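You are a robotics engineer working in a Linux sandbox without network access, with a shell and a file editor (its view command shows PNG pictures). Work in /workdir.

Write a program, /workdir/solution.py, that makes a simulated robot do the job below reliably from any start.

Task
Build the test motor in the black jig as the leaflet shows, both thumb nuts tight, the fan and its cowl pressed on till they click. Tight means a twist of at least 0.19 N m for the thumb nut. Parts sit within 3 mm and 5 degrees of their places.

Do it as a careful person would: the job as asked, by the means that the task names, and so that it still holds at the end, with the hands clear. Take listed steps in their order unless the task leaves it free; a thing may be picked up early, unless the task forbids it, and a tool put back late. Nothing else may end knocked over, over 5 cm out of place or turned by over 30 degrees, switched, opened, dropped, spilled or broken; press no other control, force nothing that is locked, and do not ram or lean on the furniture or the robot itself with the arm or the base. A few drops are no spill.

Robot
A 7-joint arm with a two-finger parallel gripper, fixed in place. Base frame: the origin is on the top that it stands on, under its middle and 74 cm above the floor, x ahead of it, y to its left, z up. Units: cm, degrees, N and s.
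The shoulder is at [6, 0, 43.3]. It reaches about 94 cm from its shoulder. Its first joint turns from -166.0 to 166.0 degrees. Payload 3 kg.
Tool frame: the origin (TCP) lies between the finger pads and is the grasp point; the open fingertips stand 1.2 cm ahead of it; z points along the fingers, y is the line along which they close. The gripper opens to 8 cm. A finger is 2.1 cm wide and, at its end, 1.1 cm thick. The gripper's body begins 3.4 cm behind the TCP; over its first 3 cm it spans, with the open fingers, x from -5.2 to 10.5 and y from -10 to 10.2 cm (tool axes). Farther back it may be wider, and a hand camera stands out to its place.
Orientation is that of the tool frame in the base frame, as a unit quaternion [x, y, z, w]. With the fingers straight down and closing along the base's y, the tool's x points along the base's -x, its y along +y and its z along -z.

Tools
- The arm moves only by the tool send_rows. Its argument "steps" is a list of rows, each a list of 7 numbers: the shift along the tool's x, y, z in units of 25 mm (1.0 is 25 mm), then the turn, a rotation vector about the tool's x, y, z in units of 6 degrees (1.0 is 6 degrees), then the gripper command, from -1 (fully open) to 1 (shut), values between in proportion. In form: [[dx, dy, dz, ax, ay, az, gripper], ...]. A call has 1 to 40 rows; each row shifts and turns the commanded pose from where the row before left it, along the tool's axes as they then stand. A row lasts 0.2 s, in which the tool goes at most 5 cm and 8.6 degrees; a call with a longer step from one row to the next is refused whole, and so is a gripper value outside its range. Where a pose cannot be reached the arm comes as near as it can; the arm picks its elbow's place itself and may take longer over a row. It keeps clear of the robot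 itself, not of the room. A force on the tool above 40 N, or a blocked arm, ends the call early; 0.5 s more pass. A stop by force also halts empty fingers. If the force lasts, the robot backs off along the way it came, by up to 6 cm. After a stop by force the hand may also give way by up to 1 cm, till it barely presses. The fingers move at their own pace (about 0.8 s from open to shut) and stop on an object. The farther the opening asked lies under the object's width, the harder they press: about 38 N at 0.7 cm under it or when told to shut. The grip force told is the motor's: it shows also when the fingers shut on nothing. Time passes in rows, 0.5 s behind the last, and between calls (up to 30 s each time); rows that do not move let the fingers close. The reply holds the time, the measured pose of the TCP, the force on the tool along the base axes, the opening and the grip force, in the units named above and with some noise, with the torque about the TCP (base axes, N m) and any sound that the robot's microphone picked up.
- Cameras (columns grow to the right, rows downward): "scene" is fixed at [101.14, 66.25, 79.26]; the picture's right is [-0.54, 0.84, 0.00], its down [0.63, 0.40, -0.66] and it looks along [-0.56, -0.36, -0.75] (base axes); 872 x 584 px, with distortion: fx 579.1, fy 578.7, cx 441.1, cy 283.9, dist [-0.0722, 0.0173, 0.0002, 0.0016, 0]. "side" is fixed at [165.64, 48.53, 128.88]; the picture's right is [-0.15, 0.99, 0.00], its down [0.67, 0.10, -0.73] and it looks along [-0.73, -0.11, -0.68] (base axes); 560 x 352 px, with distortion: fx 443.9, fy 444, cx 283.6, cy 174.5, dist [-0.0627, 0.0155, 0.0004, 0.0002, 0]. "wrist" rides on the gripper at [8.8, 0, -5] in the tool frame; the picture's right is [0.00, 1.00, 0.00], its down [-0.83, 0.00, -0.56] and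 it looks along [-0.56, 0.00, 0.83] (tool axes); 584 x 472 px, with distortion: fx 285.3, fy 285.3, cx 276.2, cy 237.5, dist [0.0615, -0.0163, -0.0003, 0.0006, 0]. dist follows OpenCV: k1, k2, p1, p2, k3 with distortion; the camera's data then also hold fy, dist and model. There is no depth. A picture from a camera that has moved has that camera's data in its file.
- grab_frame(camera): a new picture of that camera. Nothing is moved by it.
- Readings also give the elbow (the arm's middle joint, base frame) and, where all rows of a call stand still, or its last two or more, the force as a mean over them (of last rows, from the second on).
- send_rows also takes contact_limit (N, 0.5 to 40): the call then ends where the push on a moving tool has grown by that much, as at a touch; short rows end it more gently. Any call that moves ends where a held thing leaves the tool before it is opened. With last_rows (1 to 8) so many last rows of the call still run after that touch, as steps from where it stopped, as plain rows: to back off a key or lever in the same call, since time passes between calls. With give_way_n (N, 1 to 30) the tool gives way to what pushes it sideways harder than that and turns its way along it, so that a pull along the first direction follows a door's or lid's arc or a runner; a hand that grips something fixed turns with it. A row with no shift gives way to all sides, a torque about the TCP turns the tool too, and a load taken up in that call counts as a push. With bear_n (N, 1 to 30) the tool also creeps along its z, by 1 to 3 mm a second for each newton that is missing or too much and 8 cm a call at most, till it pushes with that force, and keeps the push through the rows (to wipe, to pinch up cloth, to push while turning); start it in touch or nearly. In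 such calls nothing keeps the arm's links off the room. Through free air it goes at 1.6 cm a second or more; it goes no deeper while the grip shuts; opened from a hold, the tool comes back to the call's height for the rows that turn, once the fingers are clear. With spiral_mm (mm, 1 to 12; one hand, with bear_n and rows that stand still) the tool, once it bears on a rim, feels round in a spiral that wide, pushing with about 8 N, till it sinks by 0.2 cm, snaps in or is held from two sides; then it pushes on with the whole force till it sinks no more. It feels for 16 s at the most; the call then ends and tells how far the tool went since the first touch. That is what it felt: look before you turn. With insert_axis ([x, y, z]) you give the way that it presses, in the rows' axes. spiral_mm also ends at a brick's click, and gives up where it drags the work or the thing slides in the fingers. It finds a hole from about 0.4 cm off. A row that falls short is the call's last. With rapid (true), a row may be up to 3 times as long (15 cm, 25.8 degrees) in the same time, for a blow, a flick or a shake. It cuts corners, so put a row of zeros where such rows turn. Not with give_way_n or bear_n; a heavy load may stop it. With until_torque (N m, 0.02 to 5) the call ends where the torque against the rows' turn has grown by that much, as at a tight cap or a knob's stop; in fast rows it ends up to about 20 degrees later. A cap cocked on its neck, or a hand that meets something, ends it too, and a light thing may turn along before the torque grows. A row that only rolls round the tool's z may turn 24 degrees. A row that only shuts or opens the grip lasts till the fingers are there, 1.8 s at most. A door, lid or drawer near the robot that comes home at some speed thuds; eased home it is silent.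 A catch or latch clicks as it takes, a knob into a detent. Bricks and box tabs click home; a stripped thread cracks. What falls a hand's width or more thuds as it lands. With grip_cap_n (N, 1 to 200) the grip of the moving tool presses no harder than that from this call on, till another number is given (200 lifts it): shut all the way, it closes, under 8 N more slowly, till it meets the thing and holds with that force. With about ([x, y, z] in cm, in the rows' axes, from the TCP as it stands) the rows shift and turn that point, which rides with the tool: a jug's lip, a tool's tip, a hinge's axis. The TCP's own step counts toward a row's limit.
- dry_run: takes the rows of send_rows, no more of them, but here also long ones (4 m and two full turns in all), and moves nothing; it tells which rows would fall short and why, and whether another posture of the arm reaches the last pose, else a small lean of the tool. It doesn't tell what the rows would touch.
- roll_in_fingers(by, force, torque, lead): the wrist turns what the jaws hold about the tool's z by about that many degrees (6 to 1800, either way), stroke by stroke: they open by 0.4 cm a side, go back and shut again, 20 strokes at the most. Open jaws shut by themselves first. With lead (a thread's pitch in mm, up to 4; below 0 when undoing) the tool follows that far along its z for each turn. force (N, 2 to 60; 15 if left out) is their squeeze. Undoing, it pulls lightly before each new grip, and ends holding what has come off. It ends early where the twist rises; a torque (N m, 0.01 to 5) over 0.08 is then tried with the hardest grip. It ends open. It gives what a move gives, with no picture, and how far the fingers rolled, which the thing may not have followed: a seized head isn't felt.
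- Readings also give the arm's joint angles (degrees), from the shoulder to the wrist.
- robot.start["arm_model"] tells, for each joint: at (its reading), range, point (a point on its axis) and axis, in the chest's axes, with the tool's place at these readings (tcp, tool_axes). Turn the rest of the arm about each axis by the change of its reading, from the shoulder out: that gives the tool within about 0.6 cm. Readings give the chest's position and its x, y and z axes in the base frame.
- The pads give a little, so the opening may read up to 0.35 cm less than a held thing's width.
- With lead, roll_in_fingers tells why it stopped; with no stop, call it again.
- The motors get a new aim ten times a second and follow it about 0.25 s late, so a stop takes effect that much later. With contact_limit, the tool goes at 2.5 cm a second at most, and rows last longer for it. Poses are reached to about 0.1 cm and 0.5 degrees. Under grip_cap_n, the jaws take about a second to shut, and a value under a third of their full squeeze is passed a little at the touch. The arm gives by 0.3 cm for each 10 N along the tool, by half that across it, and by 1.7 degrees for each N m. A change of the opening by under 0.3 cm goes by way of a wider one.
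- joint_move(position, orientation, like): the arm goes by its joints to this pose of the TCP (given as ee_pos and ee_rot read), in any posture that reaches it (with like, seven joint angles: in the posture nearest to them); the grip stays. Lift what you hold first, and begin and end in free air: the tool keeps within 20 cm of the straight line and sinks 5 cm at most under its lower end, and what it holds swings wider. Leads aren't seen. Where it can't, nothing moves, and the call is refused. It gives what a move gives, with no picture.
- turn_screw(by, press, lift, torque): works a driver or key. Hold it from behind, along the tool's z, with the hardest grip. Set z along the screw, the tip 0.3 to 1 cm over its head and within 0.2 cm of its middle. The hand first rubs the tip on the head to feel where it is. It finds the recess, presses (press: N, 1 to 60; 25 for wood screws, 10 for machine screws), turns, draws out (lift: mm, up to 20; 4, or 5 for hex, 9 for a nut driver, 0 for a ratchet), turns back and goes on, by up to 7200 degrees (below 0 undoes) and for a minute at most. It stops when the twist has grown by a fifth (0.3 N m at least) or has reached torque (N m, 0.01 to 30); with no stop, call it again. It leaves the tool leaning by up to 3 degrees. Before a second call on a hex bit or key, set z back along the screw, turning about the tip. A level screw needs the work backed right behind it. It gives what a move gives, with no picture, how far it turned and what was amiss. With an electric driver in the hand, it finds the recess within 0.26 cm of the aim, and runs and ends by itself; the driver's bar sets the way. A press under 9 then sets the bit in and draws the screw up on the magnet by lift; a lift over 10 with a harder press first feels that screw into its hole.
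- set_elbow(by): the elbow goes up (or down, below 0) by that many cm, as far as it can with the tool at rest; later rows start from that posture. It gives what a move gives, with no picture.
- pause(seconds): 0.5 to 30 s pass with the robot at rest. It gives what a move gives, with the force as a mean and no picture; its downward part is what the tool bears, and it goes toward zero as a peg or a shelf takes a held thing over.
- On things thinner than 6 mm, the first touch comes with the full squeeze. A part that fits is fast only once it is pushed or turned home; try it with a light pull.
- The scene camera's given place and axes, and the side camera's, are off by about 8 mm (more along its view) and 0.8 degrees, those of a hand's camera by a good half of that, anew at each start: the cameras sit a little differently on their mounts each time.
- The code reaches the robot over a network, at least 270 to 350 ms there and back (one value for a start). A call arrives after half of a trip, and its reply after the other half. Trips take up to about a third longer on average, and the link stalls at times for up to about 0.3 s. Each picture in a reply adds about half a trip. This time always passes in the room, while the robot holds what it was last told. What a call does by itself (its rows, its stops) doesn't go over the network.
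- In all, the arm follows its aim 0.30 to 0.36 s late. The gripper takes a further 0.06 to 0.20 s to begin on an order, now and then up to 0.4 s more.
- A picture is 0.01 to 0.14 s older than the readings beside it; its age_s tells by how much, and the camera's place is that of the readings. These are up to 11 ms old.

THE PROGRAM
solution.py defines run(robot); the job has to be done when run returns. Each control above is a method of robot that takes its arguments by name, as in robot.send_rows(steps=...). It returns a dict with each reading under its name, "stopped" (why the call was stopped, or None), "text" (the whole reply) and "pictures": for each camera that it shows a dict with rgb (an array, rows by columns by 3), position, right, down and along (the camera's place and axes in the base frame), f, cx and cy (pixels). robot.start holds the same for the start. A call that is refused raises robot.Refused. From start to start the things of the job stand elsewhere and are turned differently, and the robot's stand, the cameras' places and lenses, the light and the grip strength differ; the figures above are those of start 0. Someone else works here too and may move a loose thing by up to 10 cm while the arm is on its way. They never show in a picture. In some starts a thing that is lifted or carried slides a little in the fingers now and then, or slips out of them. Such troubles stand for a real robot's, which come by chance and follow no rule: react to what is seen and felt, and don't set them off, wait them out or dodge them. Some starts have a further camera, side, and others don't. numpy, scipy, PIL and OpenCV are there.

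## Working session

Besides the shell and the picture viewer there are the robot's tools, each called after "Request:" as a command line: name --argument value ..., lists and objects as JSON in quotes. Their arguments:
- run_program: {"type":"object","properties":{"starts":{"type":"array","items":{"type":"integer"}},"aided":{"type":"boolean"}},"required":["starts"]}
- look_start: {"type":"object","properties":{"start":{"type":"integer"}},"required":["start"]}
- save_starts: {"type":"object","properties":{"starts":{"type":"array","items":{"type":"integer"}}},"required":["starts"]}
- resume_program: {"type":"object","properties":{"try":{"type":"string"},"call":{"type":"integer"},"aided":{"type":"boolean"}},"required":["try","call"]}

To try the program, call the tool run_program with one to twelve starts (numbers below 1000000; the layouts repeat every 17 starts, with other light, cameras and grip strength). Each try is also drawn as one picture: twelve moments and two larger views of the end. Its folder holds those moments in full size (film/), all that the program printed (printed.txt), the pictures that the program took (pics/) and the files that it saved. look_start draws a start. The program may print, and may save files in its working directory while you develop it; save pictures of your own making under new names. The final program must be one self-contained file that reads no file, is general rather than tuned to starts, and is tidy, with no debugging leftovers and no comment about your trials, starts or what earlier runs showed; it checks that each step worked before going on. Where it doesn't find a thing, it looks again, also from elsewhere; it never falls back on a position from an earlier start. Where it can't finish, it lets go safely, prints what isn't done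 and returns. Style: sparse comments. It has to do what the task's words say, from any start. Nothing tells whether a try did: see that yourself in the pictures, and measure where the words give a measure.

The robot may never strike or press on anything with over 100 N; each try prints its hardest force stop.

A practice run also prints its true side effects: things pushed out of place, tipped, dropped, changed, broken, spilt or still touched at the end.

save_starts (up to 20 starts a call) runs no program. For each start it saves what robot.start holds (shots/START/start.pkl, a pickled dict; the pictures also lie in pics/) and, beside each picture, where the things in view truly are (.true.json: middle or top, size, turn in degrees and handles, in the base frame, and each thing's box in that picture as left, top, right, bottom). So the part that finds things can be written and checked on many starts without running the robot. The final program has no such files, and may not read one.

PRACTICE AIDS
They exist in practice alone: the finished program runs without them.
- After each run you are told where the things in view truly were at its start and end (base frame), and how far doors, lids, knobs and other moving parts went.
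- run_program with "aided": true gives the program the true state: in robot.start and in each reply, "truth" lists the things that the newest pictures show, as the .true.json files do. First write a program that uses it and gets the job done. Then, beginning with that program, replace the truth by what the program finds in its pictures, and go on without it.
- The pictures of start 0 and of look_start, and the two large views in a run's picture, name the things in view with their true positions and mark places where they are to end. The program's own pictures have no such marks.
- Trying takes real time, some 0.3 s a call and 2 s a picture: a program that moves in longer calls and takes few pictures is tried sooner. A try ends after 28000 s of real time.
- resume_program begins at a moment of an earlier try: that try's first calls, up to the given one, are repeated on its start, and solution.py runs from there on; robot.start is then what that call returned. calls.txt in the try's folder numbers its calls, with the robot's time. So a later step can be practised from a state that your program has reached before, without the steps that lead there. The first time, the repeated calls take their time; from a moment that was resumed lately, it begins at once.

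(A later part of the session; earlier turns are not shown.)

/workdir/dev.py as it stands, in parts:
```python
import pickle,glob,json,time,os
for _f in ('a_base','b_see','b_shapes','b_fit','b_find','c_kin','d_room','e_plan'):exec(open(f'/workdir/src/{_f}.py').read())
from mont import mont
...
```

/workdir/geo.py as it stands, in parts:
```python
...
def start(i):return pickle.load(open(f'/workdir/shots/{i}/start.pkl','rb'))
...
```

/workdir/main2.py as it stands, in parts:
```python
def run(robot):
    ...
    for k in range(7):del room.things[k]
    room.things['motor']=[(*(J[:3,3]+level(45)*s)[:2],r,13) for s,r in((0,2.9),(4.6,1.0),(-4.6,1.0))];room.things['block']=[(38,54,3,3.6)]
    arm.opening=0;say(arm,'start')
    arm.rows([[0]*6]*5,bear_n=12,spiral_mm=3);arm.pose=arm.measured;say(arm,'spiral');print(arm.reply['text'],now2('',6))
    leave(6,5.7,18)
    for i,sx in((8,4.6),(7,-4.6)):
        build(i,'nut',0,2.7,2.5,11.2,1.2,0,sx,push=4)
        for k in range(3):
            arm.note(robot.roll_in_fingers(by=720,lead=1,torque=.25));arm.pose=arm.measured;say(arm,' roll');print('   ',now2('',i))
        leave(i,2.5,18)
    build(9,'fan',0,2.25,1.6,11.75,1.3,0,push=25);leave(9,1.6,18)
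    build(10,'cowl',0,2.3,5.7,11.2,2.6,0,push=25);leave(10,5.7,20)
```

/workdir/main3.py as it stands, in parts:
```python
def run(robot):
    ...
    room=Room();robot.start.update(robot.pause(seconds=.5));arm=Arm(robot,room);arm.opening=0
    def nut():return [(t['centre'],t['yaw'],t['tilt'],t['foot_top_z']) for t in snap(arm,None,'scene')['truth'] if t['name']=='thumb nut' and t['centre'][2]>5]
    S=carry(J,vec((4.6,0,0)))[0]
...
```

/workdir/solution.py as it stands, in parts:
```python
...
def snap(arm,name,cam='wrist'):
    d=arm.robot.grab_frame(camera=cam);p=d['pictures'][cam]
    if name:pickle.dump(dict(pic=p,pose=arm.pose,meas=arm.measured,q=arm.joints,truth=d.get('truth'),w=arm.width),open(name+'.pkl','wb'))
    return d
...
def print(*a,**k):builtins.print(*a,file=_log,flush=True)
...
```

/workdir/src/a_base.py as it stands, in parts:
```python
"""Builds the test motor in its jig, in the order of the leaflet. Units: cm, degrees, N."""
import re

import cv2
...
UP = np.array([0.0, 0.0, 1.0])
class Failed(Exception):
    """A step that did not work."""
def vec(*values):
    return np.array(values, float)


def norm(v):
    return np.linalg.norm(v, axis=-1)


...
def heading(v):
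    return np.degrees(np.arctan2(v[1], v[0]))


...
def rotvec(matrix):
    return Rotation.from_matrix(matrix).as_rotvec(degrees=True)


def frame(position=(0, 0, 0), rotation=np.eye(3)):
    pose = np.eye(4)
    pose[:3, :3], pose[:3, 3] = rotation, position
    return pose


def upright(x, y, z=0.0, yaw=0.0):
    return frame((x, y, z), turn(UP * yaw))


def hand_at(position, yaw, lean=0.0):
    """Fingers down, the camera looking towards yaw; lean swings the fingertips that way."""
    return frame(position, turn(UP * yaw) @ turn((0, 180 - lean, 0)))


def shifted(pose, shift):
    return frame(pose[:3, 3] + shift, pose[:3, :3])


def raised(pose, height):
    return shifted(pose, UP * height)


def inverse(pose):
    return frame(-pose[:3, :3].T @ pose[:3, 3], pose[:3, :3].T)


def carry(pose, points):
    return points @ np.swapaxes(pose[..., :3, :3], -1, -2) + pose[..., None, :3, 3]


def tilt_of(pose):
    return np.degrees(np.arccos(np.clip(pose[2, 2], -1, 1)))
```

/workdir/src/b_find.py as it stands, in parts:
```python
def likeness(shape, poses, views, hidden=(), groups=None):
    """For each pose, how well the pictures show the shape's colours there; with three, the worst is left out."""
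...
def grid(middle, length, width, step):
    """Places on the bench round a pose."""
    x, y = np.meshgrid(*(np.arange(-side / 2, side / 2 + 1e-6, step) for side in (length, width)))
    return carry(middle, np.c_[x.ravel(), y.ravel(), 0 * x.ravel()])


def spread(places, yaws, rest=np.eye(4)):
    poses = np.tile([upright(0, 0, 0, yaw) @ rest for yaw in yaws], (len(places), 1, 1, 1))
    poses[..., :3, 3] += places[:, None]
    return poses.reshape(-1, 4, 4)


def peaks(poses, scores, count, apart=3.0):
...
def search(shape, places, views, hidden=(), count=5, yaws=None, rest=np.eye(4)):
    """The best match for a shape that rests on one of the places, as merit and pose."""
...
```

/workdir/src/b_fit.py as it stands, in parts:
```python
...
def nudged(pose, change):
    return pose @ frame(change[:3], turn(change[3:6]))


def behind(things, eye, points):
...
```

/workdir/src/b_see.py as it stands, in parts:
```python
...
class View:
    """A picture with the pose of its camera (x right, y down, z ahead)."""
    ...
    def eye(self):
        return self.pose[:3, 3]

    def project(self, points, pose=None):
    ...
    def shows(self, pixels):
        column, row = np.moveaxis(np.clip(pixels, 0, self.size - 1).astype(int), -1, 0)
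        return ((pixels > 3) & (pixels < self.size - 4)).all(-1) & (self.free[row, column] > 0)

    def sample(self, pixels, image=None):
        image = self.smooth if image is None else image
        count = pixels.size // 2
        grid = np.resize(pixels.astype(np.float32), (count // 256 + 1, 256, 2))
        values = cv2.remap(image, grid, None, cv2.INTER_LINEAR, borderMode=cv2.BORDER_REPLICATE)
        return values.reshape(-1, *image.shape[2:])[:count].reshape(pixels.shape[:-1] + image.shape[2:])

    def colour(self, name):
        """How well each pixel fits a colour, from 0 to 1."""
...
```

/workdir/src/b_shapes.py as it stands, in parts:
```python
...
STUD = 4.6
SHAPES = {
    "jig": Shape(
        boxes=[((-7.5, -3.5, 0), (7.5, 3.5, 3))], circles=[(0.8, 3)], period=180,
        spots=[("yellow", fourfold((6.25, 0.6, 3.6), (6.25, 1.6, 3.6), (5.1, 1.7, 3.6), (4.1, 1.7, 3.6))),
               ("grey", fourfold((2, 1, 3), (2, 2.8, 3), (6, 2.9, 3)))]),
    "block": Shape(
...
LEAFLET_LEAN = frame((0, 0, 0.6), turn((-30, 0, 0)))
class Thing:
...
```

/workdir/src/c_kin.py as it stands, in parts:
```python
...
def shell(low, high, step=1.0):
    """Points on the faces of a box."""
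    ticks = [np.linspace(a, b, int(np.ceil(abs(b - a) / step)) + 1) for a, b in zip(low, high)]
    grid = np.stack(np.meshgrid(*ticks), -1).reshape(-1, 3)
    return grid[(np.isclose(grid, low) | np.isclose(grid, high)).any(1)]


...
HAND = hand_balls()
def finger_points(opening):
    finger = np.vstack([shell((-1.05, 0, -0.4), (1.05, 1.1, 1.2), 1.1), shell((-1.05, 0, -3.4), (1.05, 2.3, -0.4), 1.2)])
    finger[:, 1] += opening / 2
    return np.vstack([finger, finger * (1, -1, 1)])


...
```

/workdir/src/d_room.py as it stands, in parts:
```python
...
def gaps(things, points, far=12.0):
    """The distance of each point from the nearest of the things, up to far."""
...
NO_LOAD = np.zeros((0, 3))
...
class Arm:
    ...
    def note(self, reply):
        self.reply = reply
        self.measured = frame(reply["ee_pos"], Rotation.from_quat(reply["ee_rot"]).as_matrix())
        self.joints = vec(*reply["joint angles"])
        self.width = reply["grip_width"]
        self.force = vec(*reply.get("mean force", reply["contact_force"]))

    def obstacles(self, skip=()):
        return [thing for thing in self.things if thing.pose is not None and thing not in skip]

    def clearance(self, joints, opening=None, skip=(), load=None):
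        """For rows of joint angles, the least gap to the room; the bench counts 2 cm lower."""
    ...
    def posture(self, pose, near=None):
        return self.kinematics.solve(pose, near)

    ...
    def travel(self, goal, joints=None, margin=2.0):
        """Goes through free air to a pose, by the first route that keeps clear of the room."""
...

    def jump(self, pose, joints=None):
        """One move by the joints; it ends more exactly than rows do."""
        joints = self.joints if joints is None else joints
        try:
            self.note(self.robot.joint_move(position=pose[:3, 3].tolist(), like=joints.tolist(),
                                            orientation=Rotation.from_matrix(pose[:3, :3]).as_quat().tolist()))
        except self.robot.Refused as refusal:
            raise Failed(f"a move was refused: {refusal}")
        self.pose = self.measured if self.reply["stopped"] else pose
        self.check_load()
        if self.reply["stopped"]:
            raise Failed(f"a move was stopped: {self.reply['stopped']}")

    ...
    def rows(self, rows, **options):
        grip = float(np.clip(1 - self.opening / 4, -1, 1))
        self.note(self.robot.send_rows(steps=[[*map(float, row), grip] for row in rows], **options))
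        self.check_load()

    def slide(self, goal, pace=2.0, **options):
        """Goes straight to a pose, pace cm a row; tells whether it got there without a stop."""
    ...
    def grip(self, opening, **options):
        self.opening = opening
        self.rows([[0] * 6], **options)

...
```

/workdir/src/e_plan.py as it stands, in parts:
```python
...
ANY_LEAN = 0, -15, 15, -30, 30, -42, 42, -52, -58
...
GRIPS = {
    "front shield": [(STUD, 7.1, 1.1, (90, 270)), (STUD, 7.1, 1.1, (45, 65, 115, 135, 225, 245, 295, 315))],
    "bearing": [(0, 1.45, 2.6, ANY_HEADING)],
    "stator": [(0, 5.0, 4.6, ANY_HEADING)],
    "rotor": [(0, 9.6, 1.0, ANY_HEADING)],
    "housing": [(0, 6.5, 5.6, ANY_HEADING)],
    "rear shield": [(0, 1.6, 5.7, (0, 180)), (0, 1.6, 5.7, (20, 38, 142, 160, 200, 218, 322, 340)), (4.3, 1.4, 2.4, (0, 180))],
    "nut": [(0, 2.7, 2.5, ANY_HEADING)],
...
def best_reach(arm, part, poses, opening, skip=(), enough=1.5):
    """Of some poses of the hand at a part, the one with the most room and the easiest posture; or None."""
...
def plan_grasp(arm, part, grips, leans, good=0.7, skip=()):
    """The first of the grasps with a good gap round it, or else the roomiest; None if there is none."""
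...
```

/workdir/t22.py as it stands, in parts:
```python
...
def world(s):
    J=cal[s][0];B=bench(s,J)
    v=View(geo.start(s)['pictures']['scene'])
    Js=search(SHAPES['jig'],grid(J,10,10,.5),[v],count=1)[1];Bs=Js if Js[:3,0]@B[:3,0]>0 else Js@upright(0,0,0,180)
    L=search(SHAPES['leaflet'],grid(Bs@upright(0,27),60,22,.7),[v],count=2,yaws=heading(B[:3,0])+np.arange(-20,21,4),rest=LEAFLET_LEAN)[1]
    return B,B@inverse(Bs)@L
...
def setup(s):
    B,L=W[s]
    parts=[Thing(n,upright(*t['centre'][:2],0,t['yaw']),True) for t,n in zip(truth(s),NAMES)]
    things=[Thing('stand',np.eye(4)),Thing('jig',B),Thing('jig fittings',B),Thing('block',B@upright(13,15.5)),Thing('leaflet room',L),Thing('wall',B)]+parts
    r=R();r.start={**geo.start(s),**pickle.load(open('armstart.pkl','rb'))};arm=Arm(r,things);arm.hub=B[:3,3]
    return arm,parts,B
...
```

```bash
cd /workdir && cat > src/f_sight.py <<'E'


# ---------------------------------------------------------------- looking

SEARCH_ORDER = ["housing", "stator", "bearing", "nut", "rear shield", "front shield", "fan", "cowl", "block", "rotor"]
SURE = 0.12


class Sight:
    """Finds things with the cameras and keeps their poses up to date."""

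    def __init__(self, arm):
        self.arm, self.things = arm, arm.things
        self.mount = inverse(arm.measured) @ View(arm.robot.start["pictures"]["wrist"]).pose
        self.bench = None
        self.unseen = Thing("unseen")
        self.leaflet = Thing("leaflet room")
        self.jig = [Thing("jig"), Thing("jig fittings")]
        self.things += [Thing("stand", np.eye(4)), *self.jig, self.leaflet, self.unseen]

    def snap(self, camera="wrist"):
        view = View(self.arm.robot.grab_frame(camera=camera)["pictures"][camera])
        if camera == "wrist":
            view.hand, view.pose = self.arm.pose, self.arm.pose @ self.mount
            for finger in np.split(finger_points(self.arm.width), 2):
                pixels = view.project(carry(view.hand, np.vstack([finger, finger - 2 * UP])))
                cv2.fillConvexPoly(view.free, cv2.convexHull(pixels.astype(np.int32)), 0)
            view.free = cv2.erode(view.free, np.ones((9, 9)))
        return view

    def screens(self, *skip):
        """The things that may hide others."""
        return self.arm.obstacles((self.unseen, self.leaflet, *skip))

    def look_at(self, point, distance, yaw=None, lean=-15, spread=90):
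        """A picture of a point from about that distance and direction; None if the arm cannot get there."""
        yaw = heading(point) if yaw is None else yaw
        changes = [(turned, leant, farther) for turned in range(-spread, spread + 1, 15)
                   for leant in (0, 12, -12, 25, -25, 40) for farther in (0, 5)]
        refusals = 0
        for turned, leant, farther in sorted(changes, key=lambda c: abs(c[0]) / 2 + abs(c[1]) + 4 * c[2]):
            pose = hand_at(point, yaw + turned, lean + leant)
            pose = shifted(pose, -pose[:3, :3] @ (self.mount[:3, 2] * (distance + farther) + self.mount[:3, 3]))
            joints = self.arm.posture(pose)
            if joints is not None and self.arm.clearance(joints)[0] > 1.5 and refusals < 3:
                try:
                    self.arm.travel(pose, joints)
                    return self.snap()
                except Slipped:
                    raise
                except Failed:
                    refusals += 1
        return None

    def place_bench(self, pose):
        self.bench = self.unseen.pose = self.jig[0].pose = self.jig[1].pose = pose
        self.arm.hub = pose[:3, 3]

    def find_bench(self):
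        """Finds the jig, the leaflet behind it and the wall; gives the leaflet's pose against the jig's."""
        cameras = [name for name in ("scene", "side") if name in self.arm.robot.start["pictures"]]
        for aside in (0, 0, 25, -50):
            if aside:
                self.arm.jump(upright(0, 0, 0, aside) @ raised(self.arm.pose, max(42 - self.arm.pose[2, 3], 0)))
            for view in map(self.snap, cameras):
                merit, jig = search(SHAPES["jig"], grid(upright(40, 0), 70, 130, 0.5), [view], count=3)
                if merit < 0.25:
                    continue
                bench = max((jig, jig @ upright(0, 0, 0, 180)), key=lambda pose: view.sample(
                    view.project(grid(pose @ upright(0, 23), 80, 6, 1)), view.colour("mat")).mean())
                merit, leaflet = search(SHAPES["leaflet"], grid(bench @ upright(0, 27), 60, 22, 0.7), [view], count=3,
                                        yaws=heading(bench[:3, 0]) + np.arange(-20, 21, 4), rest=LEAFLET_LEAN)
                if merit > 0.15:
                    self.place_bench(bench)
                    self.leaflet.pose = shifted(leaflet, -2 * bench[:3, 1])
                    self.things.append(Thing("wall", bench))
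                    return inverse(bench) @ leaflet
        raise Failed("the jig and the leaflet were not found")

    def survey(self):
        outwards = np.sign(self.bench[:3, 0] @ self.bench[:3, 3])
        out = heading(self.bench[:3, 0] * outwards)
        stops = [(0, -3, 0), (20, -3, 0), (36, -3, 0), (36, 15, 0), (20, 15, 0), (0, 15, 0),
                 (-12, 15, 180), (-28, 15, 180), (-28, -3, 180), (-12, -3, 180)]
        views = [self.look_at(carry(self.bench, vec((along * outwards, across, 0)))[0], 36, out + turned, -12)
                 for along, across, turned in stops]
        return [view for view in views if view]

    def under_stand(self):
        views = [self.look_at(vec(x, y, 0), 34, yaw, 22) for x, y, yaw in ((13, 0, 180), (12, 12, 215), (8, 17, 255))]
        return [view for view in views if view]

    def calibrate(self, views):
        """Measures the jig's pose and the hand camera's place on its mount together."""
        shape, fittings = self.jig[0].shape, self.jig[1]
        corners = shell((-7.5, -3.5, 3), (7.5, 3.5, 3), 7.5)
        seen = []
        for view in views:
            if view.shows(view.project(carry(self.bench, corners))).mean() > 0.8:
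                merit, pose = search(shape, grid(self.bench, 9, 9, 0.4), [view], count=1,
                                     yaws=heading(self.bench[:3, 0]) + np.arange(-8, 9, 4))
                if merit > 0.05:
                    fittings.pose = pose
                    pose, support, _ = fit(shape, pose, [view], (0.5, 0.5, 0.5, 1, 1, 2), [fittings], (6, 4, 3, 2))
                    if support > 0.3:
                        seen.append((view, view.project(carry(pose, corners))))
        if len(seen) < 4:
            raise Failed("the hand camera did not see the jig often enough")

        def misses(x):
            points = carry(self.bench @ upright(x[0], x[1], 0, x[2]), corners)
            return np.ravel([view.project(points, view.hand @ nudged(self.mount, x[3:])) - pixels for view, pixels in seen])

        x = least_squares(misses, np.zeros(9), loss="soft_l1").x
        self.place_bench(self.bench @ upright(x[0], x[1], 0, x[2]))
        self.mount = nudged(self.mount, x[3:])
        for view in views:
            view.pose = view.hand @ self.mount
        pose, _, change = fit(shape, self.bench, views, (1, 1, 0, 0, 0, 2), [fittings], (3, 2, 1.5, 1.5),
                              mount_slack=(0.4, 0.4, 0.4, 0.6, 0.6, 0.6))
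        self.place_bench(pose)
        self.mount = self.mount @ change

    def explore(self):
        """Finds the fixtures and all parts."""
        leaflet = self.find_bench()
        views = self.survey()
        out = heading(self.bench[:3, 3])
        for turned, lean in (110, -10), (55, -35), (0, 10), (-55, -35), (-110, -10), (180, -30):
            views += filter(None, [self.look_at(self.bench[:3, 3] + 3 * UP, 22, out + turned, lean, 30)])
        self.calibrate(views)
        rough = self.bench @ leaflet
        fine, support, _ = fit(SHAPES["leaflet"], rough, views, (2, 2, 0, 0, 0, 3), self.screens(), (20, 10, 3, 2),
                               rest=LEAFLET_LEAN)
        self.leaflet.pose = fine if support > 0.55 else shifted(rough, -1.5 * self.bench[:3, 1])
        for more in (list, self.under_stand, self.survey):
            views += more()
            if self.locate(self.missing(), grid(self.bench @ upright(0, 7), 100, 46, 0.4), views):
                break
        self.unseen.pose = None

    def missing(self):
        things = [thing for thing in self.things if thing.pose is None and thing.kind in SEARCH_ORDER]
        return sorted(things, key=lambda thing: SEARCH_ORDER.index(thing.kind))

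    def locate(self, things, places, views):
        """Searches the places for things; tells whether all were found."""
        for thing in things:
            screens = self.screens()
            free = places[gaps(screens, places + UP * 0.7, 3.0) > 0.6]
            free = free[gaps([other for other in screens if other.kind == "rotor"], free + 5 * UP, 3.0) > 0.6]
            merit, pose = search(thing.shape, free, views, screens)
            thing.pose = pose if merit > SURE else None
        return all(thing.pose is not None for thing in things)

    def recognise(self, part, view):
        """How well a view shows a part near its last pose, and the pose that it shows."""
        screens = self.screens(part)
        pose, support, _ = fit(part.shape, part.pose, [view], (0.6, 0.6, 0, 0, 0, 6 * bool(part.shape.period)), screens,
                               (16, 3, 2, 1.5))
        return support * likeness(part.shape, pose[None], [view], screens)[0], pose

    def in_view(self, part, view):
        points = carry(part.pose, part.shape.spots[0][1])
        return view.shows(view.project(points)).mean() > 0.8 and behind(self.screens(part), view.eye, points).mean() < 0.3

    def review(self, view, target=None):
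        """Checks the loose parts in a view and finds those that were moved; tells whether all had stayed."""
        moved = []
        for part in self.screens():
            if part.loose and norm(part.middle - view.eye) < 45 and self.in_view(part, view):
                merit, pose = self.recognise(part, view)
                if merit < 0.5 * SURE:
                    moved.append(part)
                elif part is target:
                    part.pose = pose
        for part in moved:
            self.find_again(part)
        return not moved

    def find_again(self, part, near=None):
        """Looks for a part round a place from two sides, and then all over the bench."""
        near = (part.middle if near is None else near) * (1, 1, 0)
        part.pose, self.unseen.pose = None, self.bench
        self.arm.rise()
        views = [self.look_at(near, 32, heading(near) + turned, -15) for turned in (-50, 50)]
        views = [view for view in views if view]
        if not self.locate([part], grid(upright(*near), 28, 28, 0.4), views):
            for more in (self.survey, self.under_stand):
                views += more()
                if self.locate([part], grid(self.bench @ upright(0, 7), 100, 46, 0.4), views):
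                    break
        self.unseen.pose = None
        if part.pose is None:
            raise Failed(f"the {part.kind} was not found")

    def in_hand(self, part, held):
        """The part's pose in the fingers, which let it slide and swing between them only, and the fit's support."""
        view = self.snap()
        spin = 4 * (part.kind == "front shield")
        pose, support, _ = fit(part.shape, view.hand @ held, [view], (0.5, 0.03, 0.7, 0.3, 6, spin), (), (24, 10, 4, 3, 2),
                               rest=held)
        return inverse(view.hand) @ pose, support
E
cat > src/g_job.py <<'E'


# ---------------------------------------------------------------- the job

# The leaflet's steps: the part, its seat in the jig (x and the height of its foot),
# how far above the seat its close fit begins, and the hand's lean.
Step = namedtuple("Step", "kind x z entry lean")
STEPS = [
    Step("front shield", 0, 3.0, 0.7, 0),
    Step("bearing", 0, 3.75, 0.55, -52),
    Step("stator", 0, 4.0, 0.3, 0),
    Step("rotor", 0, 1.6, 3.4, 0),
    Step("bearing", 0, 9.25, 3.65, 0),
    Step("housing", 0, 4.0, 5.0, 0),
    Step("rear shield", 0, 9.9, 3.0, 0),
    Step("nut", STUD, 11.2, 1.2, 0),
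    Step("nut", -STUD, 11.2, 1.2, 0),
    Step("fan", 0, 11.6, 1.3, 0),
    Step("cowl", 0, 11.2, 0.5, 0),
]
NUT_TORQUE = 0.27


class Job:
    def __init__(self, robot):
        self.parts = [Thing(step.kind, loose=True) for step in STEPS]
        self.arm = Arm(robot, [*self.parts, Thing("block")])
        self.sight = Sight(self.arm)
        self.motor = []
        self.base = None
        self.part = self.held = self.width = None

    def build(self):
        self.sight.explore()
        self.base = self.sight.bench
        if self.sight.missing():
            raise Failed("not found: " + ", ".join(thing.kind for thing in self.sight.missing()))
        for step in STEPS:
            self.fetch(step)
            self.mount(step)

    def fetch(self, step):
        """Takes a part of the step's kind, first moving it to a clear place where the grasp needs that."""
        arm = self.arm
        for _ in range(4):
            plans = {part: plan_grasp(arm, part, GRIPS[step.kind][:1], [step.lean])
                     for part in self.parts if part.loose and part.kind == step.kind}
            part = max(plans, key=lambda part: plans[part].gap if plans[part] else -1)
            if plans[part] and plans[part].gap > 0.5:
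                if self.pick(part, GRIPS[step.kind][:1], [step.lean]):
                    return
            else:
                plans = {part: plan_grasp(arm, part, GRIPS[step.kind], ANY_LEAN) for part in plans}
                part = max(plans, key=lambda part: plans[part].gap if plans[part] else -1)
                if self.pick(part, GRIPS[step.kind], ANY_LEAN):
                    self.set_down(step.lean)
        raise Failed(f"the {step.kind} could not be taken")

    def pick(self, part, grips, leans):
        """Grips and lifts a part; tells whether that worked."""
        arm, sight = self.arm, self.sight
        view = sight.look_at(part.middle, 28)
        if view:
            sight.review(view, part)
        reach = plan_grasp(arm, part, grips, leans)
        if not reach:
            return False
        arm.grip(reach.opening)
        arm.travel(reach.above, reach.joints[-1])
        if not sight.review(sight.snap(), part):
            return False
        pose = part.pose @ inverse(reach.held)
        arm.jump(shifted(pose, reach.way))
        if not arm.slide(pose, 0.5, contact_limit=5):
            arm.slide(shifted(pose, reach.way))
            return False
        arm.grip(0)
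        if abs(arm.width + 0.12 - reach.width) > 0.3:
            arm.grip(reach.opening)
            arm.slide(shifted(pose, reach.way))
            return False
        self.part, self.width, part.pose = part, reach.width, None
        self.hold(reach.held)
        arm.slide(raised(pose, 0.4), 0.4)
        arm.slide(shifted(arm.pose, reach.way), 1.0)
        return True

    def hold(self, held):
        self.held = held
        self.arm.load = carry(held, self.part.shape.lines[::3, :3])

    def check_hold(self):
        held, support = self.sight.in_hand(self.part, self.held)
        if support > 0.2:
            self.hold(held)

    def plan_release(self, pose, skip=(), spare=1.0):
        """The roomiest way to hold the part at a pose, with the turns that its shape allows."""
        part = self.part
        part.pose = pose
        poses = [pose @ upright(0, 0, 0, yaw) @ inverse(self.held) for yaw in range(0, 360, part.shape.period or 10)]
        reach = best_reach(self.arm, part, poses, min(self.width + spare, 8), skip)
        part.pose = None
        return reach

    def let_go(self, reach):
        arm, part = self.arm, self.part
        part.pose, arm.load, self.part = arm.pose @ self.held, NO_LOAD, None
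        arm.grip(reach.opening)
        arm.slide(shifted(arm.pose, reach.way), 1.0)

    def clear_places(self):
        bench = self.sight.bench
        places = grid(bench @ upright(0, 5), 76, 24, 2.0)
        room = np.minimum(gaps(self.arm.obstacles(), places + UP, 13.0), gaps(self.arm.obstacles(), places + 6.5 * UP, 13.0))
        merit = room - 0.03 * norm(places - self.arm.pose[:3, 3]) - 0.3 * np.maximum(abs(norm(places) - 55) - 14, 0)
        return peaks(spread(places, [heading(bench[:3, 0])]), merit, 6, 6.0)

    def set_down(self, lean=0):
        """Stands the held part on a clear place, from which it can be taken with that lean."""
        arm, part = self.arm, self.part
        self.check_hold()
        options = []
        for place in self.clear_places():
            for yaw in range(0, part.shape.period or 1, 45):
                reach = self.plan_release(place @ upright(0, 0, 0, yaw), spare=1.5)
                if reach:
                    part.pose = reach.pose @ self.held
                    again = plan_grasp(arm, part, GRIPS[part.kind][:1], [lean])
                    part.pose = None
                    options.append((min(reach.gap, again.gap if again else 0), reach))
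            if options and max(gap for gap, _ in options) > 1.2:
                break
        if not options:
            raise Failed(f"no clear place for the {part.kind}")
        reach = max(options, key=lambda option: option[0])[1]
        arm.travel(raised(reach.pose, 2))
        arm.slide(raised(reach.pose, -0.8), 0.15, contact_limit=3)
        self.let_go(reach)

    def mount(self, step):
        arm, part = self.arm, self.part
        seat = self.base @ upright(step.x, 0, step.z)
        reach = self.plan_release(seat, self.motor[:1] if step.lean else (), 0.7 if step.lean else 1.2)
        if not reach:
            raise Failed(f"no room for the hand with the {part.kind}")
        seat = reach.pose @ self.held
        top = max([3.7] + [other.pose[2, 3] + other.shape.height for other in self.motor])
        arm.travel(raised(reach.pose, top + 1.2 - step.z))
        self.check_hold()
        goal = seat @ inverse(self.held)
        arm.jump(raised(goal, top + 1.2 - step.z))
        arm.slide(raised(goal, step.entry + 0.5), 0.5, contact_limit=5)
        arm.jump(raised(goal, step.entry + 0.5))
        rest = 0.6 * (step.kind == "nut")
        arm.slide(raised(goal, -0.4), 0.25, contact_limit=4)
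        if arm.measured[2, 3] - goal[2, 3] > rest + 0.25 and step.kind not in ("fan", "cowl"):
            self.feel_in()
        if step.kind in ("fan", "cowl"):
            arm.slide(raised(goal, -0.8), 0.15, contact_limit=22)
        if step.kind == "nut":
            self.tighten()
        reach.way = UP * (max(top, step.z + part.shape.height) + 3.2 - goal[2, 3])
        self.let_go(reach)
        part.loose, part.pose = False, seat
        self.motor.append(part)
        self.inspect(part, step)

    def feel_in(self):
        arm = self.arm
        arm.rows([[0] * 6] * 3, bear_n=8, spiral_mm=4, insert_axis=(-UP @ arm.pose[:3, :3]).tolist())
        arm.pose = frame(arm.measured[:3, 3], arm.pose[:3, :3])

    def tighten(self):
        arm = self.arm
        for _ in range(4):
            arm.note(arm.robot.roll_in_fingers(by=1800, lead=1, torque=NUT_TORQUE, force=15))
            arm.pose = arm.measured
            if "twist" in arm.reply["text"]:
                break

    def inspect(self, part, step):
        arm, sight = self.arm, self.sight
        arm.grip(8)
        arm.jump(arm.pose)
        views = [sight.snap()]
        if step.kind == "front shield":
            views += filter(None, [sight.look_at(part.middle, 19, heading(self.base[:3, 0]) + turned, -25) for turned in (-60, 60)])
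        pose, support, _ = fit(part.shape, part.pose, views, (0.3, 0.3, 0.6, 3, 3, 3 * bool(part.shape.period)), sight.screens(part), (16, 4, 3, 2))
        if step.kind == "front shield":
            pose, _, _ = fit(part.shape, part.pose, views, (0.3, 0.3, 0, 0, 0, 3), sight.screens(part), (16, 4, 3, 2))
            part.pose = pose
            self.base = raised(pose, -step.z)


def run(robot):
    job = Job(robot)
    try:
        job.build()
    except Failed as trouble:
        print(f"Not done: {trouble}.")
E
python3 - <<'E'
s=open('/workdir/src/a_base.py').read()
s=s.replace("import re\n","from collections import namedtuple\n")
open('/workdir/src/a_base.py','w').write(s)
s=open('/workdir/src/d_room.py').read()
s=s.replace('''    def jump(self''','''    def rise(self):
        """Lifts the hand over all parts."""
        lowest = carry(self.pose, np.vstack([HAND[:, :3], finger_points(8), self.load]))[:, 2].min()
        if lowest < 13:
            self.travel(raised(self.pose, 13.5 - lowest))

    def jump(self''')
open('/workdir/src/d_room.py','w').write(s)
E
cat > src/x_dev.py <<'E'


import pickle,builtins,os,re,time,traceback,functools
np.set_printoptions(precision=2,suppress=True,linewidth=200)
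_log=open('log.txt','w') if os.path.basename(os.getcwd())!='workdir' else None
_D=dict(n=0,truth=[],job=None,depth=0,t=time.time())
def log(*a):builtins.print(' '*_D['depth']+' '.join(str(x) for x in a),file=_log,flush=True)
_NAME={'front shield':'front end shield','bearing':'ball bearing','stator':'wound stator','rotor':'motor rotor','housing':'housing ring','rear shield':'rear end shield','nut':'thumb nut','fan':'cooling fan','cowl':'fan cowl'}
def _true(kind,c):
    T=[t for t in _D['truth'] if t['name']==_NAME.get(kind)]
    if not T:return '-'
    t=min(T,key=lambda t:norm(vec(*t['centre'])-c));return f"true-est {vec(*t['centre'])-c} foot {t.get('foot_top_z')} tilt {t.get('tilt')} yaw {t['yaw']}"
def _p(P):return 'None' if P is None else f'{P[:3,3]} yaw {heading(P[:3,0]):.1f} tilt {tilt_of(P):.1f}'
def _d(A,B):
    D=inverse(A)@B;return f'{D[:3,3]} {rotvec(D[:3,:3]).round(1)}'
class _Robot:
    def __init__(self,r):self.r=r;self.start=r.start;self.Refused=r.Refused;self.calls=0
    def __getattr__(self,name):
        def call(**k):
            try:d=getattr(self.r,name)(**k)
            except self.Refused as e:log('!! refused',name,e);raise
            self.calls+=1
            if name=='grab_frame':_D['truth']=d.get('truth') or [];_D['pic']=d['pictures'][k['camera']];return d
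            extra=[l[:260] for l in d['text'].split('\n') if not re.match('clock|ee_|contact_f|mean f|torque|grip|joint|elbow|chest|stopped|pict|$',l)]
            opts={a:b for a,b in k.items() if a not in('steps','position','orientation','like','insert_axis')}
            if extra or d['stopped'] or name=='roll_in_fingers' or 'bear_n' in k:log(f"#{self.calls} {d['clock']:.0f}s",name,opts,vec(*d['ee_pos']),'F',vec(*d['contact_force']),'w',d['grip_width'],(d['stopped'] or '')[:110],*extra)
            return d
        return call
def _wrap(cls,name,before=None,after=None):
    f=getattr(cls,name)
    @functools.wraps(f)
    def g(self,*a,**k):
        if before:log(f"[{name}] #{_D['robot'].calls}",before(self,*a,**k));_D['depth']+=1
        try:r=f(self,*a,**k)
        except Failed as e:
            if before:log('!!',name,type(e).__name__,e)
            raise
        finally:_D['depth']-=bool(before)
        if after:
            m=after(self,r,*a,**k)
            if m:log(name,m)
        return r
    setattr(cls,name,g)
def _snapped(self,v,camera='wrist'):
    _D['n']+=1;v.n=_D['n'];job=_D['job']
    pickle.dump(dict(pic=_D['pic'],pose=self.arm.pose,mount=self.mount,w=self.arm.width,truth=_D['truth'],camera=camera,held=job.part and (job.part.kind,job.held),things=[(t.kind,t.pose,t.loose) for t in self.things]),open(f'v{v.n:03d}.pkl','wb'))
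_wrap(Sight,'snap',after=_snapped)
_wrap(Sight,'calibrate',after=lambda s,r,v:f'{_p(s.bench)} mount {s.mount[:3,3]} views {len(v)}')
_wrap(Sight,'explore',lambda s:'',lambda s,r:f'leaflet {_p(inverse(s.bench)@s.leaflet.pose)} '+' '.join(f'{t.kind}{t.pose[:2,3].round(1)}' for t in s.things if t.loose and t.pose is not None))
def _rec(s,r,p,v):
    if r[0]<.15 or norm(r[1][:3,3]-p.pose[:3,3])>.25 or p is _D.get('target'):return f'v{v.n} {p.kind} merit {r[0]:.2f} moved {r[1][:2,3]-p.pose[:2,3]} '+_true(p.kind,carry(r[1],UP[None]*p.shape.height/2)[0])
_wrap(Sight,'recognise',after=_rec)
_wrap(Sight,'find_again',lambda s,p,*a,**k:p.kind,lambda s,r,p,*a,**k:_p(p.pose))
_wrap(Sight,'in_hand',after=lambda s,r,p,h,*a:f"v{_D['n']} sup {r[1]:.2f} change(tool) {(r[0]-h)[:3,3]} {rotvec(r[0][:3,:3]@h[:3,:3].T).round(1)} w {s.arm.width} "+_true(p.kind,carry(s.arm.pose@r[0],UP[None]*p.shape.height/2)[0]))
def _pick(s,p,g,l):_D['target']=p;return f'{p.kind} {_p(p.pose)} leans {len(l)}'
_wrap(Job,'pick',_pick,lambda s,r,*a:f'{r} w {s.arm.width} lean {180-tilt_of(s.arm.pose):.0f}')
for _n in('set_down','mount','fetch','tighten','feel_in','rake','recover','stand_up','inspect'):
    if hasattr(Job,_n):_wrap(Job,_n,lambda s,*a,**k:' '.join(str(getattr(x,'kind',''))for x in a)+f" {time.time()-_D['t']:.0f}s real")
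_fit=fit
def fit(shape,pose,views,slack,*a,**k):
    r=_fit(shape,pose,views,slack,*a,**k)
    if traceback.extract_stack(limit=2)[0].name in('inspect','seated'):
        kind=[n for n in SHAPES if SHAPES[n] is shape][0];log(f'v{views[0].n} fit sup {r[1]:.2f}',(r[0]-pose)[:3,3],f'tilt {tilt_of(r[0]):.1f}',_true(kind,carry(r[0],UP[None]*shape.height/2)[0]))
    return r
_init=Job.__init__
def _new(self,robot):_D['job']=self;_init(self,robot)
Job.__init__=_new
_run=run
def run(robot):
    _D['robot']=_Robot(robot)
    try:_run(_D['robot'])
    except Exception:log(traceback.format_exc());raise
    log('END',_D['robot'].calls,'calls',f"{time.time()-_D['t']:.0f}s real")
E
cat > mk.sh <<'E'
#!/bin/bash
# ./mk.sh -> dev build (logging); ./mk.sh final -> clean build; ./mk.sh extra.py -> dev build + extra
cd /workdir; cat src/a_base.py src/b_see.py src/b_shapes.py src/b_fit.py src/b_find.py src/c_kin.py src/d_room.py src/e_plan.py src/f_sight.py src/g_job.py > solution.py
if [ "$1" != final ]; then cat src/x_dev.py "$@" >> solution.py; fi; python3 -m py_compile solution.py
E
sed -i "s/'e_plan')/'e_plan','f_sight','g_job')/" dev.py; ./mk.sh
```

```text
(no output)
```

Request:
run_program --starts '[15,10]' --aided true

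```text
start 15: the program ran to its end; ended at 162 s after 79 calls; force stops 0; side effects: none; picture: runs/018_start15/film.png
truly, at the start (base frame, cm): front end shield middle [30.2, 46.6, 4.7], turned 86.0 degrees; ball bearing middle [34.7, 11.0, 0.6], turned 113.0 degrees; wound stator middle [21.1, 39.4, 2.5], turned 100.0 degrees; motor rotor middle [23.1, 29.4, 5.7], turned 141.0 degrees; ball bearing middle [24.4, 23.2, 0.6], turned -169.0 degrees; housing ring middle [39.0, 17.1, 3.1], turned 39.0 degrees; rear end shield middle [65.7, 48.6, 0.8], turned -69.0 degrees; thumb nut middle [39.2, 40.5, 1.5], turned 4.0 degrees; thumb nut middle [55.6, 59.5, 1.5], turned -130.0 degrees; cooling fan middle [49.0, 58.1, 1.0], turned -125.0 degrees; fan cowl middle [39.8, 62.6, 1.5], turned 107.0 degrees
truly, at the end (base frame, cm): front end shield middle [39.6, 31.1, 7.7], turned 45.0 degrees; ball bearing middle [26.8, 7.1, 0.9], turned 126.0 degrees; wound stator middle [21.1, 39.4, 2.5], turned 100.0 degrees; motor rotor middle [23.1, 29.4, 5.7], turned 141.0 degrees; ball bearing middle [24.4, 23.2, 0.6], turned -169.0 degrees; housing ring middle [39.0, 17.1, 3.1], turned 39.0 degrees; rear end shield middle [65.7, 48.6, 0.8], turned -69.0 degrees; thumb nut middle [39.2, 40.5, 1.5], turned 4.0 degrees; thumb nut middle [55.6, 59.5, 1.5], turned -130.0 degrees; cooling fan middle [49.0, 58.1, 1.0], turned -125.0 degrees; fan cowl middle [39.8, 62.6, 1.5], turned 107.0 degrees
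Not done: the part slipped out of the fingers.

start 10: the program ran to its end; ended at 173 s after 84 calls; force stops 1, the hardest at 44 N; side effects: tm front is still touched; tm bearing0 is still touched; picture: runs/018_start10/film.png
truly, at the start (base frame, cm): front end shield middle [37.7, -27.9, 4.7], turned 34.0 degrees; ball bearing middle [22.3, -41.8, 0.6], turned -124.0 degrees; wound stator middle [6.0, -28.9, 2.5], turned 61.0 degrees; motor rotor middle [46.0, -50.9, 5.7], turned 2.0 degrees; ball bearing middle [23.6, -24.7, 0.6], turned -167.0 degrees; housing ring middle [18.8, -30.2, 3.1], turned -60.0 degrees; rear end shield middle [37.0, -56.2, 0.8], turned -31.0 degrees; thumb nut middle [50.2, -58.8, 1.5], turned 148.0 degrees; thumb nut middle [45.2, -65.9, 1.5], turned 42.0 degrees; cooling fan middle [64.0, -52.6, 1.0], turned 121.0 degrees; fan cowl middle [61.7, -39.1, 1.5], turned -153.0 degrees; leaflet middle [41.0, -0.7, 13.3], turned -47.0 degrees
truly, at the end (base frame, cm): front end shield middle [31.2, -39.7, 7.8], turned -45.0 degrees; ball bearing middle [31.5, -39.9, 10.3], turned -100.0 degrees; wound stator middle [6.0, -28.9, 2.5], turned 61.0 degrees; motor rotor middle [46.0, -50.9, 5.7], turned 2.0 degrees; ball bearing middle [23.6, -24.7, 0.6], turned -167.0 degrees; housing ring middle [18.8, -30.2, 3.1], turned -60.0 degrees; rear end shield middle [37.0, -56.2, 0.8], turned -31.0 degrees; thumb nut middle [50.2, -58.8, 1.5], turned 148.0 degrees; thumb nut middle [45.2, -65.9, 1.5], turned 42.0 degrees; cooling fan middle [64.0, -52.6, 1.0], turned 121.0 degrees; fan cowl middle [61.7, -39.1, 1.5], turned -153.0 degrees; leaflet middle [41.0, -0.7, 13.3], turned -47.0 degrees
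Not done: a move was stopped: the force on the tool passed its limit at 44 N (the readings are from after the stop); the commanded pose is now the measured one.
```

```bash
cd /workdir && ls && ls runs | tail -5 && cat runs/018_start15/log.txt && echo ------- && cat runs/018_start10/log.txt && wc -l src/*
```

```text
__pycache__
armstart.pkl
cal.pkl
dev.py
fit0.py
found.pkl
geo.py
jigs.pkl
leaf.pkl
lib0.py
main0.py
main1.py
main2.py
main3.py
main4.py
mk.sh
mont.py
mount15.pkl
pics
runs
shots
show.py
solution.py
src
start0
t1.py
t10.py
t11.py
t12.py
t13.py
t14.py
t15.py
t16.py
t17.py
t18.py
t19.py
t2.py
t20.py
t21.py
t22.py
t3.py
t4.py
t5.py
t6.py
t7.py
t8.py
t9.py
v
worlds.pkl
017_start14
017_start16
017_start9
018_start10
018_start15
[explore] #0 
 !! refused joint_move it found no way there; nothing moved
 !! refused joint_move it found no way there; nothing moved
 calibrate [39.6 31.1  0. ] yaw 44.8 tilt 0.0 mount [ 8.01 -0.02 -4.68] views 16
explore leaflet [-13.34  30.15   0.6 ] yaw 1.2 tilt 30.0 front shield[30.2 46.6] bearing[24.3 23.3] stator[21.1 39.4] rotor[23.1 29.5] bearing[34.7 11. ] housing[39. 17.] rear shield[65.7 48.6] nut[55.6 59.5] nut[39.2 40.6] fan[49.  58.1] cowl[39.8 62.6]
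[fetch] #41 front shield 120s real
 [pick] #41 front shield [30.18 46.61  0.  ] yaw 86.4 tilt 0.0 leans 1
  recognise v18 front shield merit 0.48 moved [0.11 0.04] true-est [-0.09 -0.05  0.  ] foot [0.0, 9.4] tilt 0 yaw 86.0
  recognise v18 nut merit 0.10 moved [ 0.02 -0.03] true-est [-0.06 -0.02  0.  ] foot [0.0, 3.0] tilt 0 yaw 4.0
  recognise v19 front shield merit 0.40 moved [-0.07 -0.  ] true-est [-0.02 -0.05  0.  ] foot [0.0, 9.4] tilt 0 yaw 86.0
  recognise v19 nut merit 0.50 moved [0.54 0.35] true-est [-0.53 -0.34  0.  ] foot [0.0, 3.0] tilt 0 yaw -130.0
  recognise v19 fan merit 0.52 moved [0.35 0.28] true-est [-0.33 -0.26  0.  ] foot [0.0, 2.0] tilt 0 yaw -125.0
 pick True w 1.01 lean 0
[mount] #51 front shield 149s real
 in_hand v20 sup 0.66 change(tool) [ 0.12 -0.01 -0.05] [-0.2  0.3 -0.1] w 1.01 true-est [ 0.09 -0.05 -0.05] foot [4.8, 14.3] tilt 0 yaw 45.0
 #57 130s send_rows {'contact_limit': 4} [36.53 27.96 10.18] F [-0.2  0.7 -2.7] w 1.01 stopped in row 7: the force on the tool changed by as much as was asked; the commanded pose now lies on the ro
 [inspect] #59 front shield front shield 161s real
  v21 fit sup 0.63 [ 0.06  0.07 -0.01] tilt 0.5 true-est [-0.02 -0.07  0.01] foot [3.0, 12.4] tilt 0 yaw 45.0
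  v21 fit sup 0.63 [0.04 0.07 0.  ] tilt 0.0 true-est [-0.04 -0.07  0.  ] foot [3.0, 12.4] tilt 0 yaw 45.0
[fetch] #66 bearing 171s real
 [pick] #66 bearing [34.68 10.97  0.  ] yaw 0.0 tilt 0.0 leans 1
  recognise v24 bearing merit 0.56 moved [0.02 0.07] true-est [-0.   -0.04  0.  ] foot [0.0, 1.2] tilt 0 yaw 113.0
  recognise v25 bearing merit 0.44 moved [ 0.01 -0.1 ] true-est [-0.02  0.05  0.  ] foot [0.0, 1.2] tilt 0 yaw 113.0
 pick True w 2.44 lean 52
[mount] #76 bearing 188s real
 !! mount Slipped the part slipped out of the fingers
END 77 calls 191s real
-------
[explore] #0 
 calibrate [ 31.09 -39.61   0.  ] yaw -45.2 tilt 0.0 mount [ 9.48 -0.28 -5.3 ] views 16
explore leaflet [-20.8   23.56   0.6 ] yaw -2.0 tilt 30.0 front shield[ 37.8 -27.9] bearing[ 23.7 -24.7] stator[  6.  -28.8] rotor[ 45.9 -50.9] bearing[ 22.3 -41.8] housing[ 18.7 -30.2] rear shield[ 36.9 -56.2] nut[ 50.2 -58.9] nut[ 45.1 -65.9] fan[ 63.9 -52.7] cowl[ 61.7 -39.2]
[fetch] #43 front shield 123s real
 [pick] #43 front shield [ 37.76 -27.86   0.  ] yaw 34.3 tilt 0.0 leans 1
  recognise v18 front shield merit 0.41 moved [-0.08 -0.04] true-est [ 0.02 -0.    0.  ] foot [0.0, 9.4] tilt 0 yaw 34.0
  recognise v19 front shield merit 0.46 moved [ 0.07 -0.02] true-est [-0.05  0.02  0.  ] foot [0.0, 9.4] tilt 0 yaw 34.0
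 pick True w 1.04 lean 0
[mount] #53 front shield 152s real
 in_hand v20 sup 0.65 change(tool) [-0.02  0.01  0.03] [-0.2 -0.4 -0.2] w 1.04 true-est [0.01 0.09 0.03] foot [4.9, 14.4] tilt 0 yaw -45.0
 #59 134s send_rows {'contact_limit': 4} [ 27.87 -36.38  10.04] F [ 0.   0.5 -1.5] w 1.03 stopped in row 7: the force on the tool changed by as much as was asked; the commanded pose now lies on the ro
 [inspect] #61 front shield front shield 165s real
  v21 fit sup 0.63 [-0.04 -0.02 -0.16] tilt 0.4 true-est [ 0.04 -0.01  0.16] foot [3.0, 12.4] tilt 0 yaw -45.0
  v21 fit sup 0.59 [-0.02  0.02  0.  ] tilt 0.0 true-est [ 0.04 -0.01  0.  ] foot [3.0, 12.4] tilt 0 yaw -45.0
[fetch] #68 bearing 176s real
 [pick] #68 bearing [ 22.28 -41.79   0.  ] yaw 0.0 tilt 0.0 leans 1
  recognise v24 bearing merit 0.44 moved [0.04 0.03] true-est [-0.02 -0.04  0.  ] foot [0.0, 1.2] tilt 0 yaw -124.0
  recognise v25 bearing merit 0.48 moved [-0.03 -0.06] true-est [0.01 0.02 0.  ] foot [0.0, 1.2] tilt 0 yaw -124.0
 pick True w 2.44 lean 52
[mount] #78 bearing 192s real
 in_hand v26 sup 0.77 change(tool) [-0.1  -0.02 -0.01] [ 0.  -1.3 -0. ] w 2.44 true-est [0.05 0.05 0.07] foot [13.6, 14.8] tilt 1 yaw -100.0
 #83 171s send_rows {'contact_limit': 5} [ 31.1  -39.92  11.67] F [ 0.5 -1.   0.6] w 2.44 stopped in row 10: the force on the tool changed by as much as was asked; the commanded pose now lies on the r
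 #84 173s joint_move {} [ 31.41 -40.19  11.57] F [-1.1  1.2  1.8] w 2.44 the force on the tool passed its limit at 44 N (the readings are from after the stop); the commanded pose is n stops so far: 1, the hardest at 44 N
 !! mount Failed a move was stopped: the force on the tool passed its limit at 44 N (the readings are from after the stop); the commanded pose is now the measured one
END 84 calls 204s real
   76 src/a_base.py
   61 src/b_find.py
   83 src/b_fit.py
  177 src/b_see.py
   85 src/b_shapes.py
  127 src/c_kin.py
  150 src/d_room.py
   87 src/e_plan.py
  203 src/f_sight.py
  201 src/g_job.py
   73 src/x_dev.py
 1323 total
```

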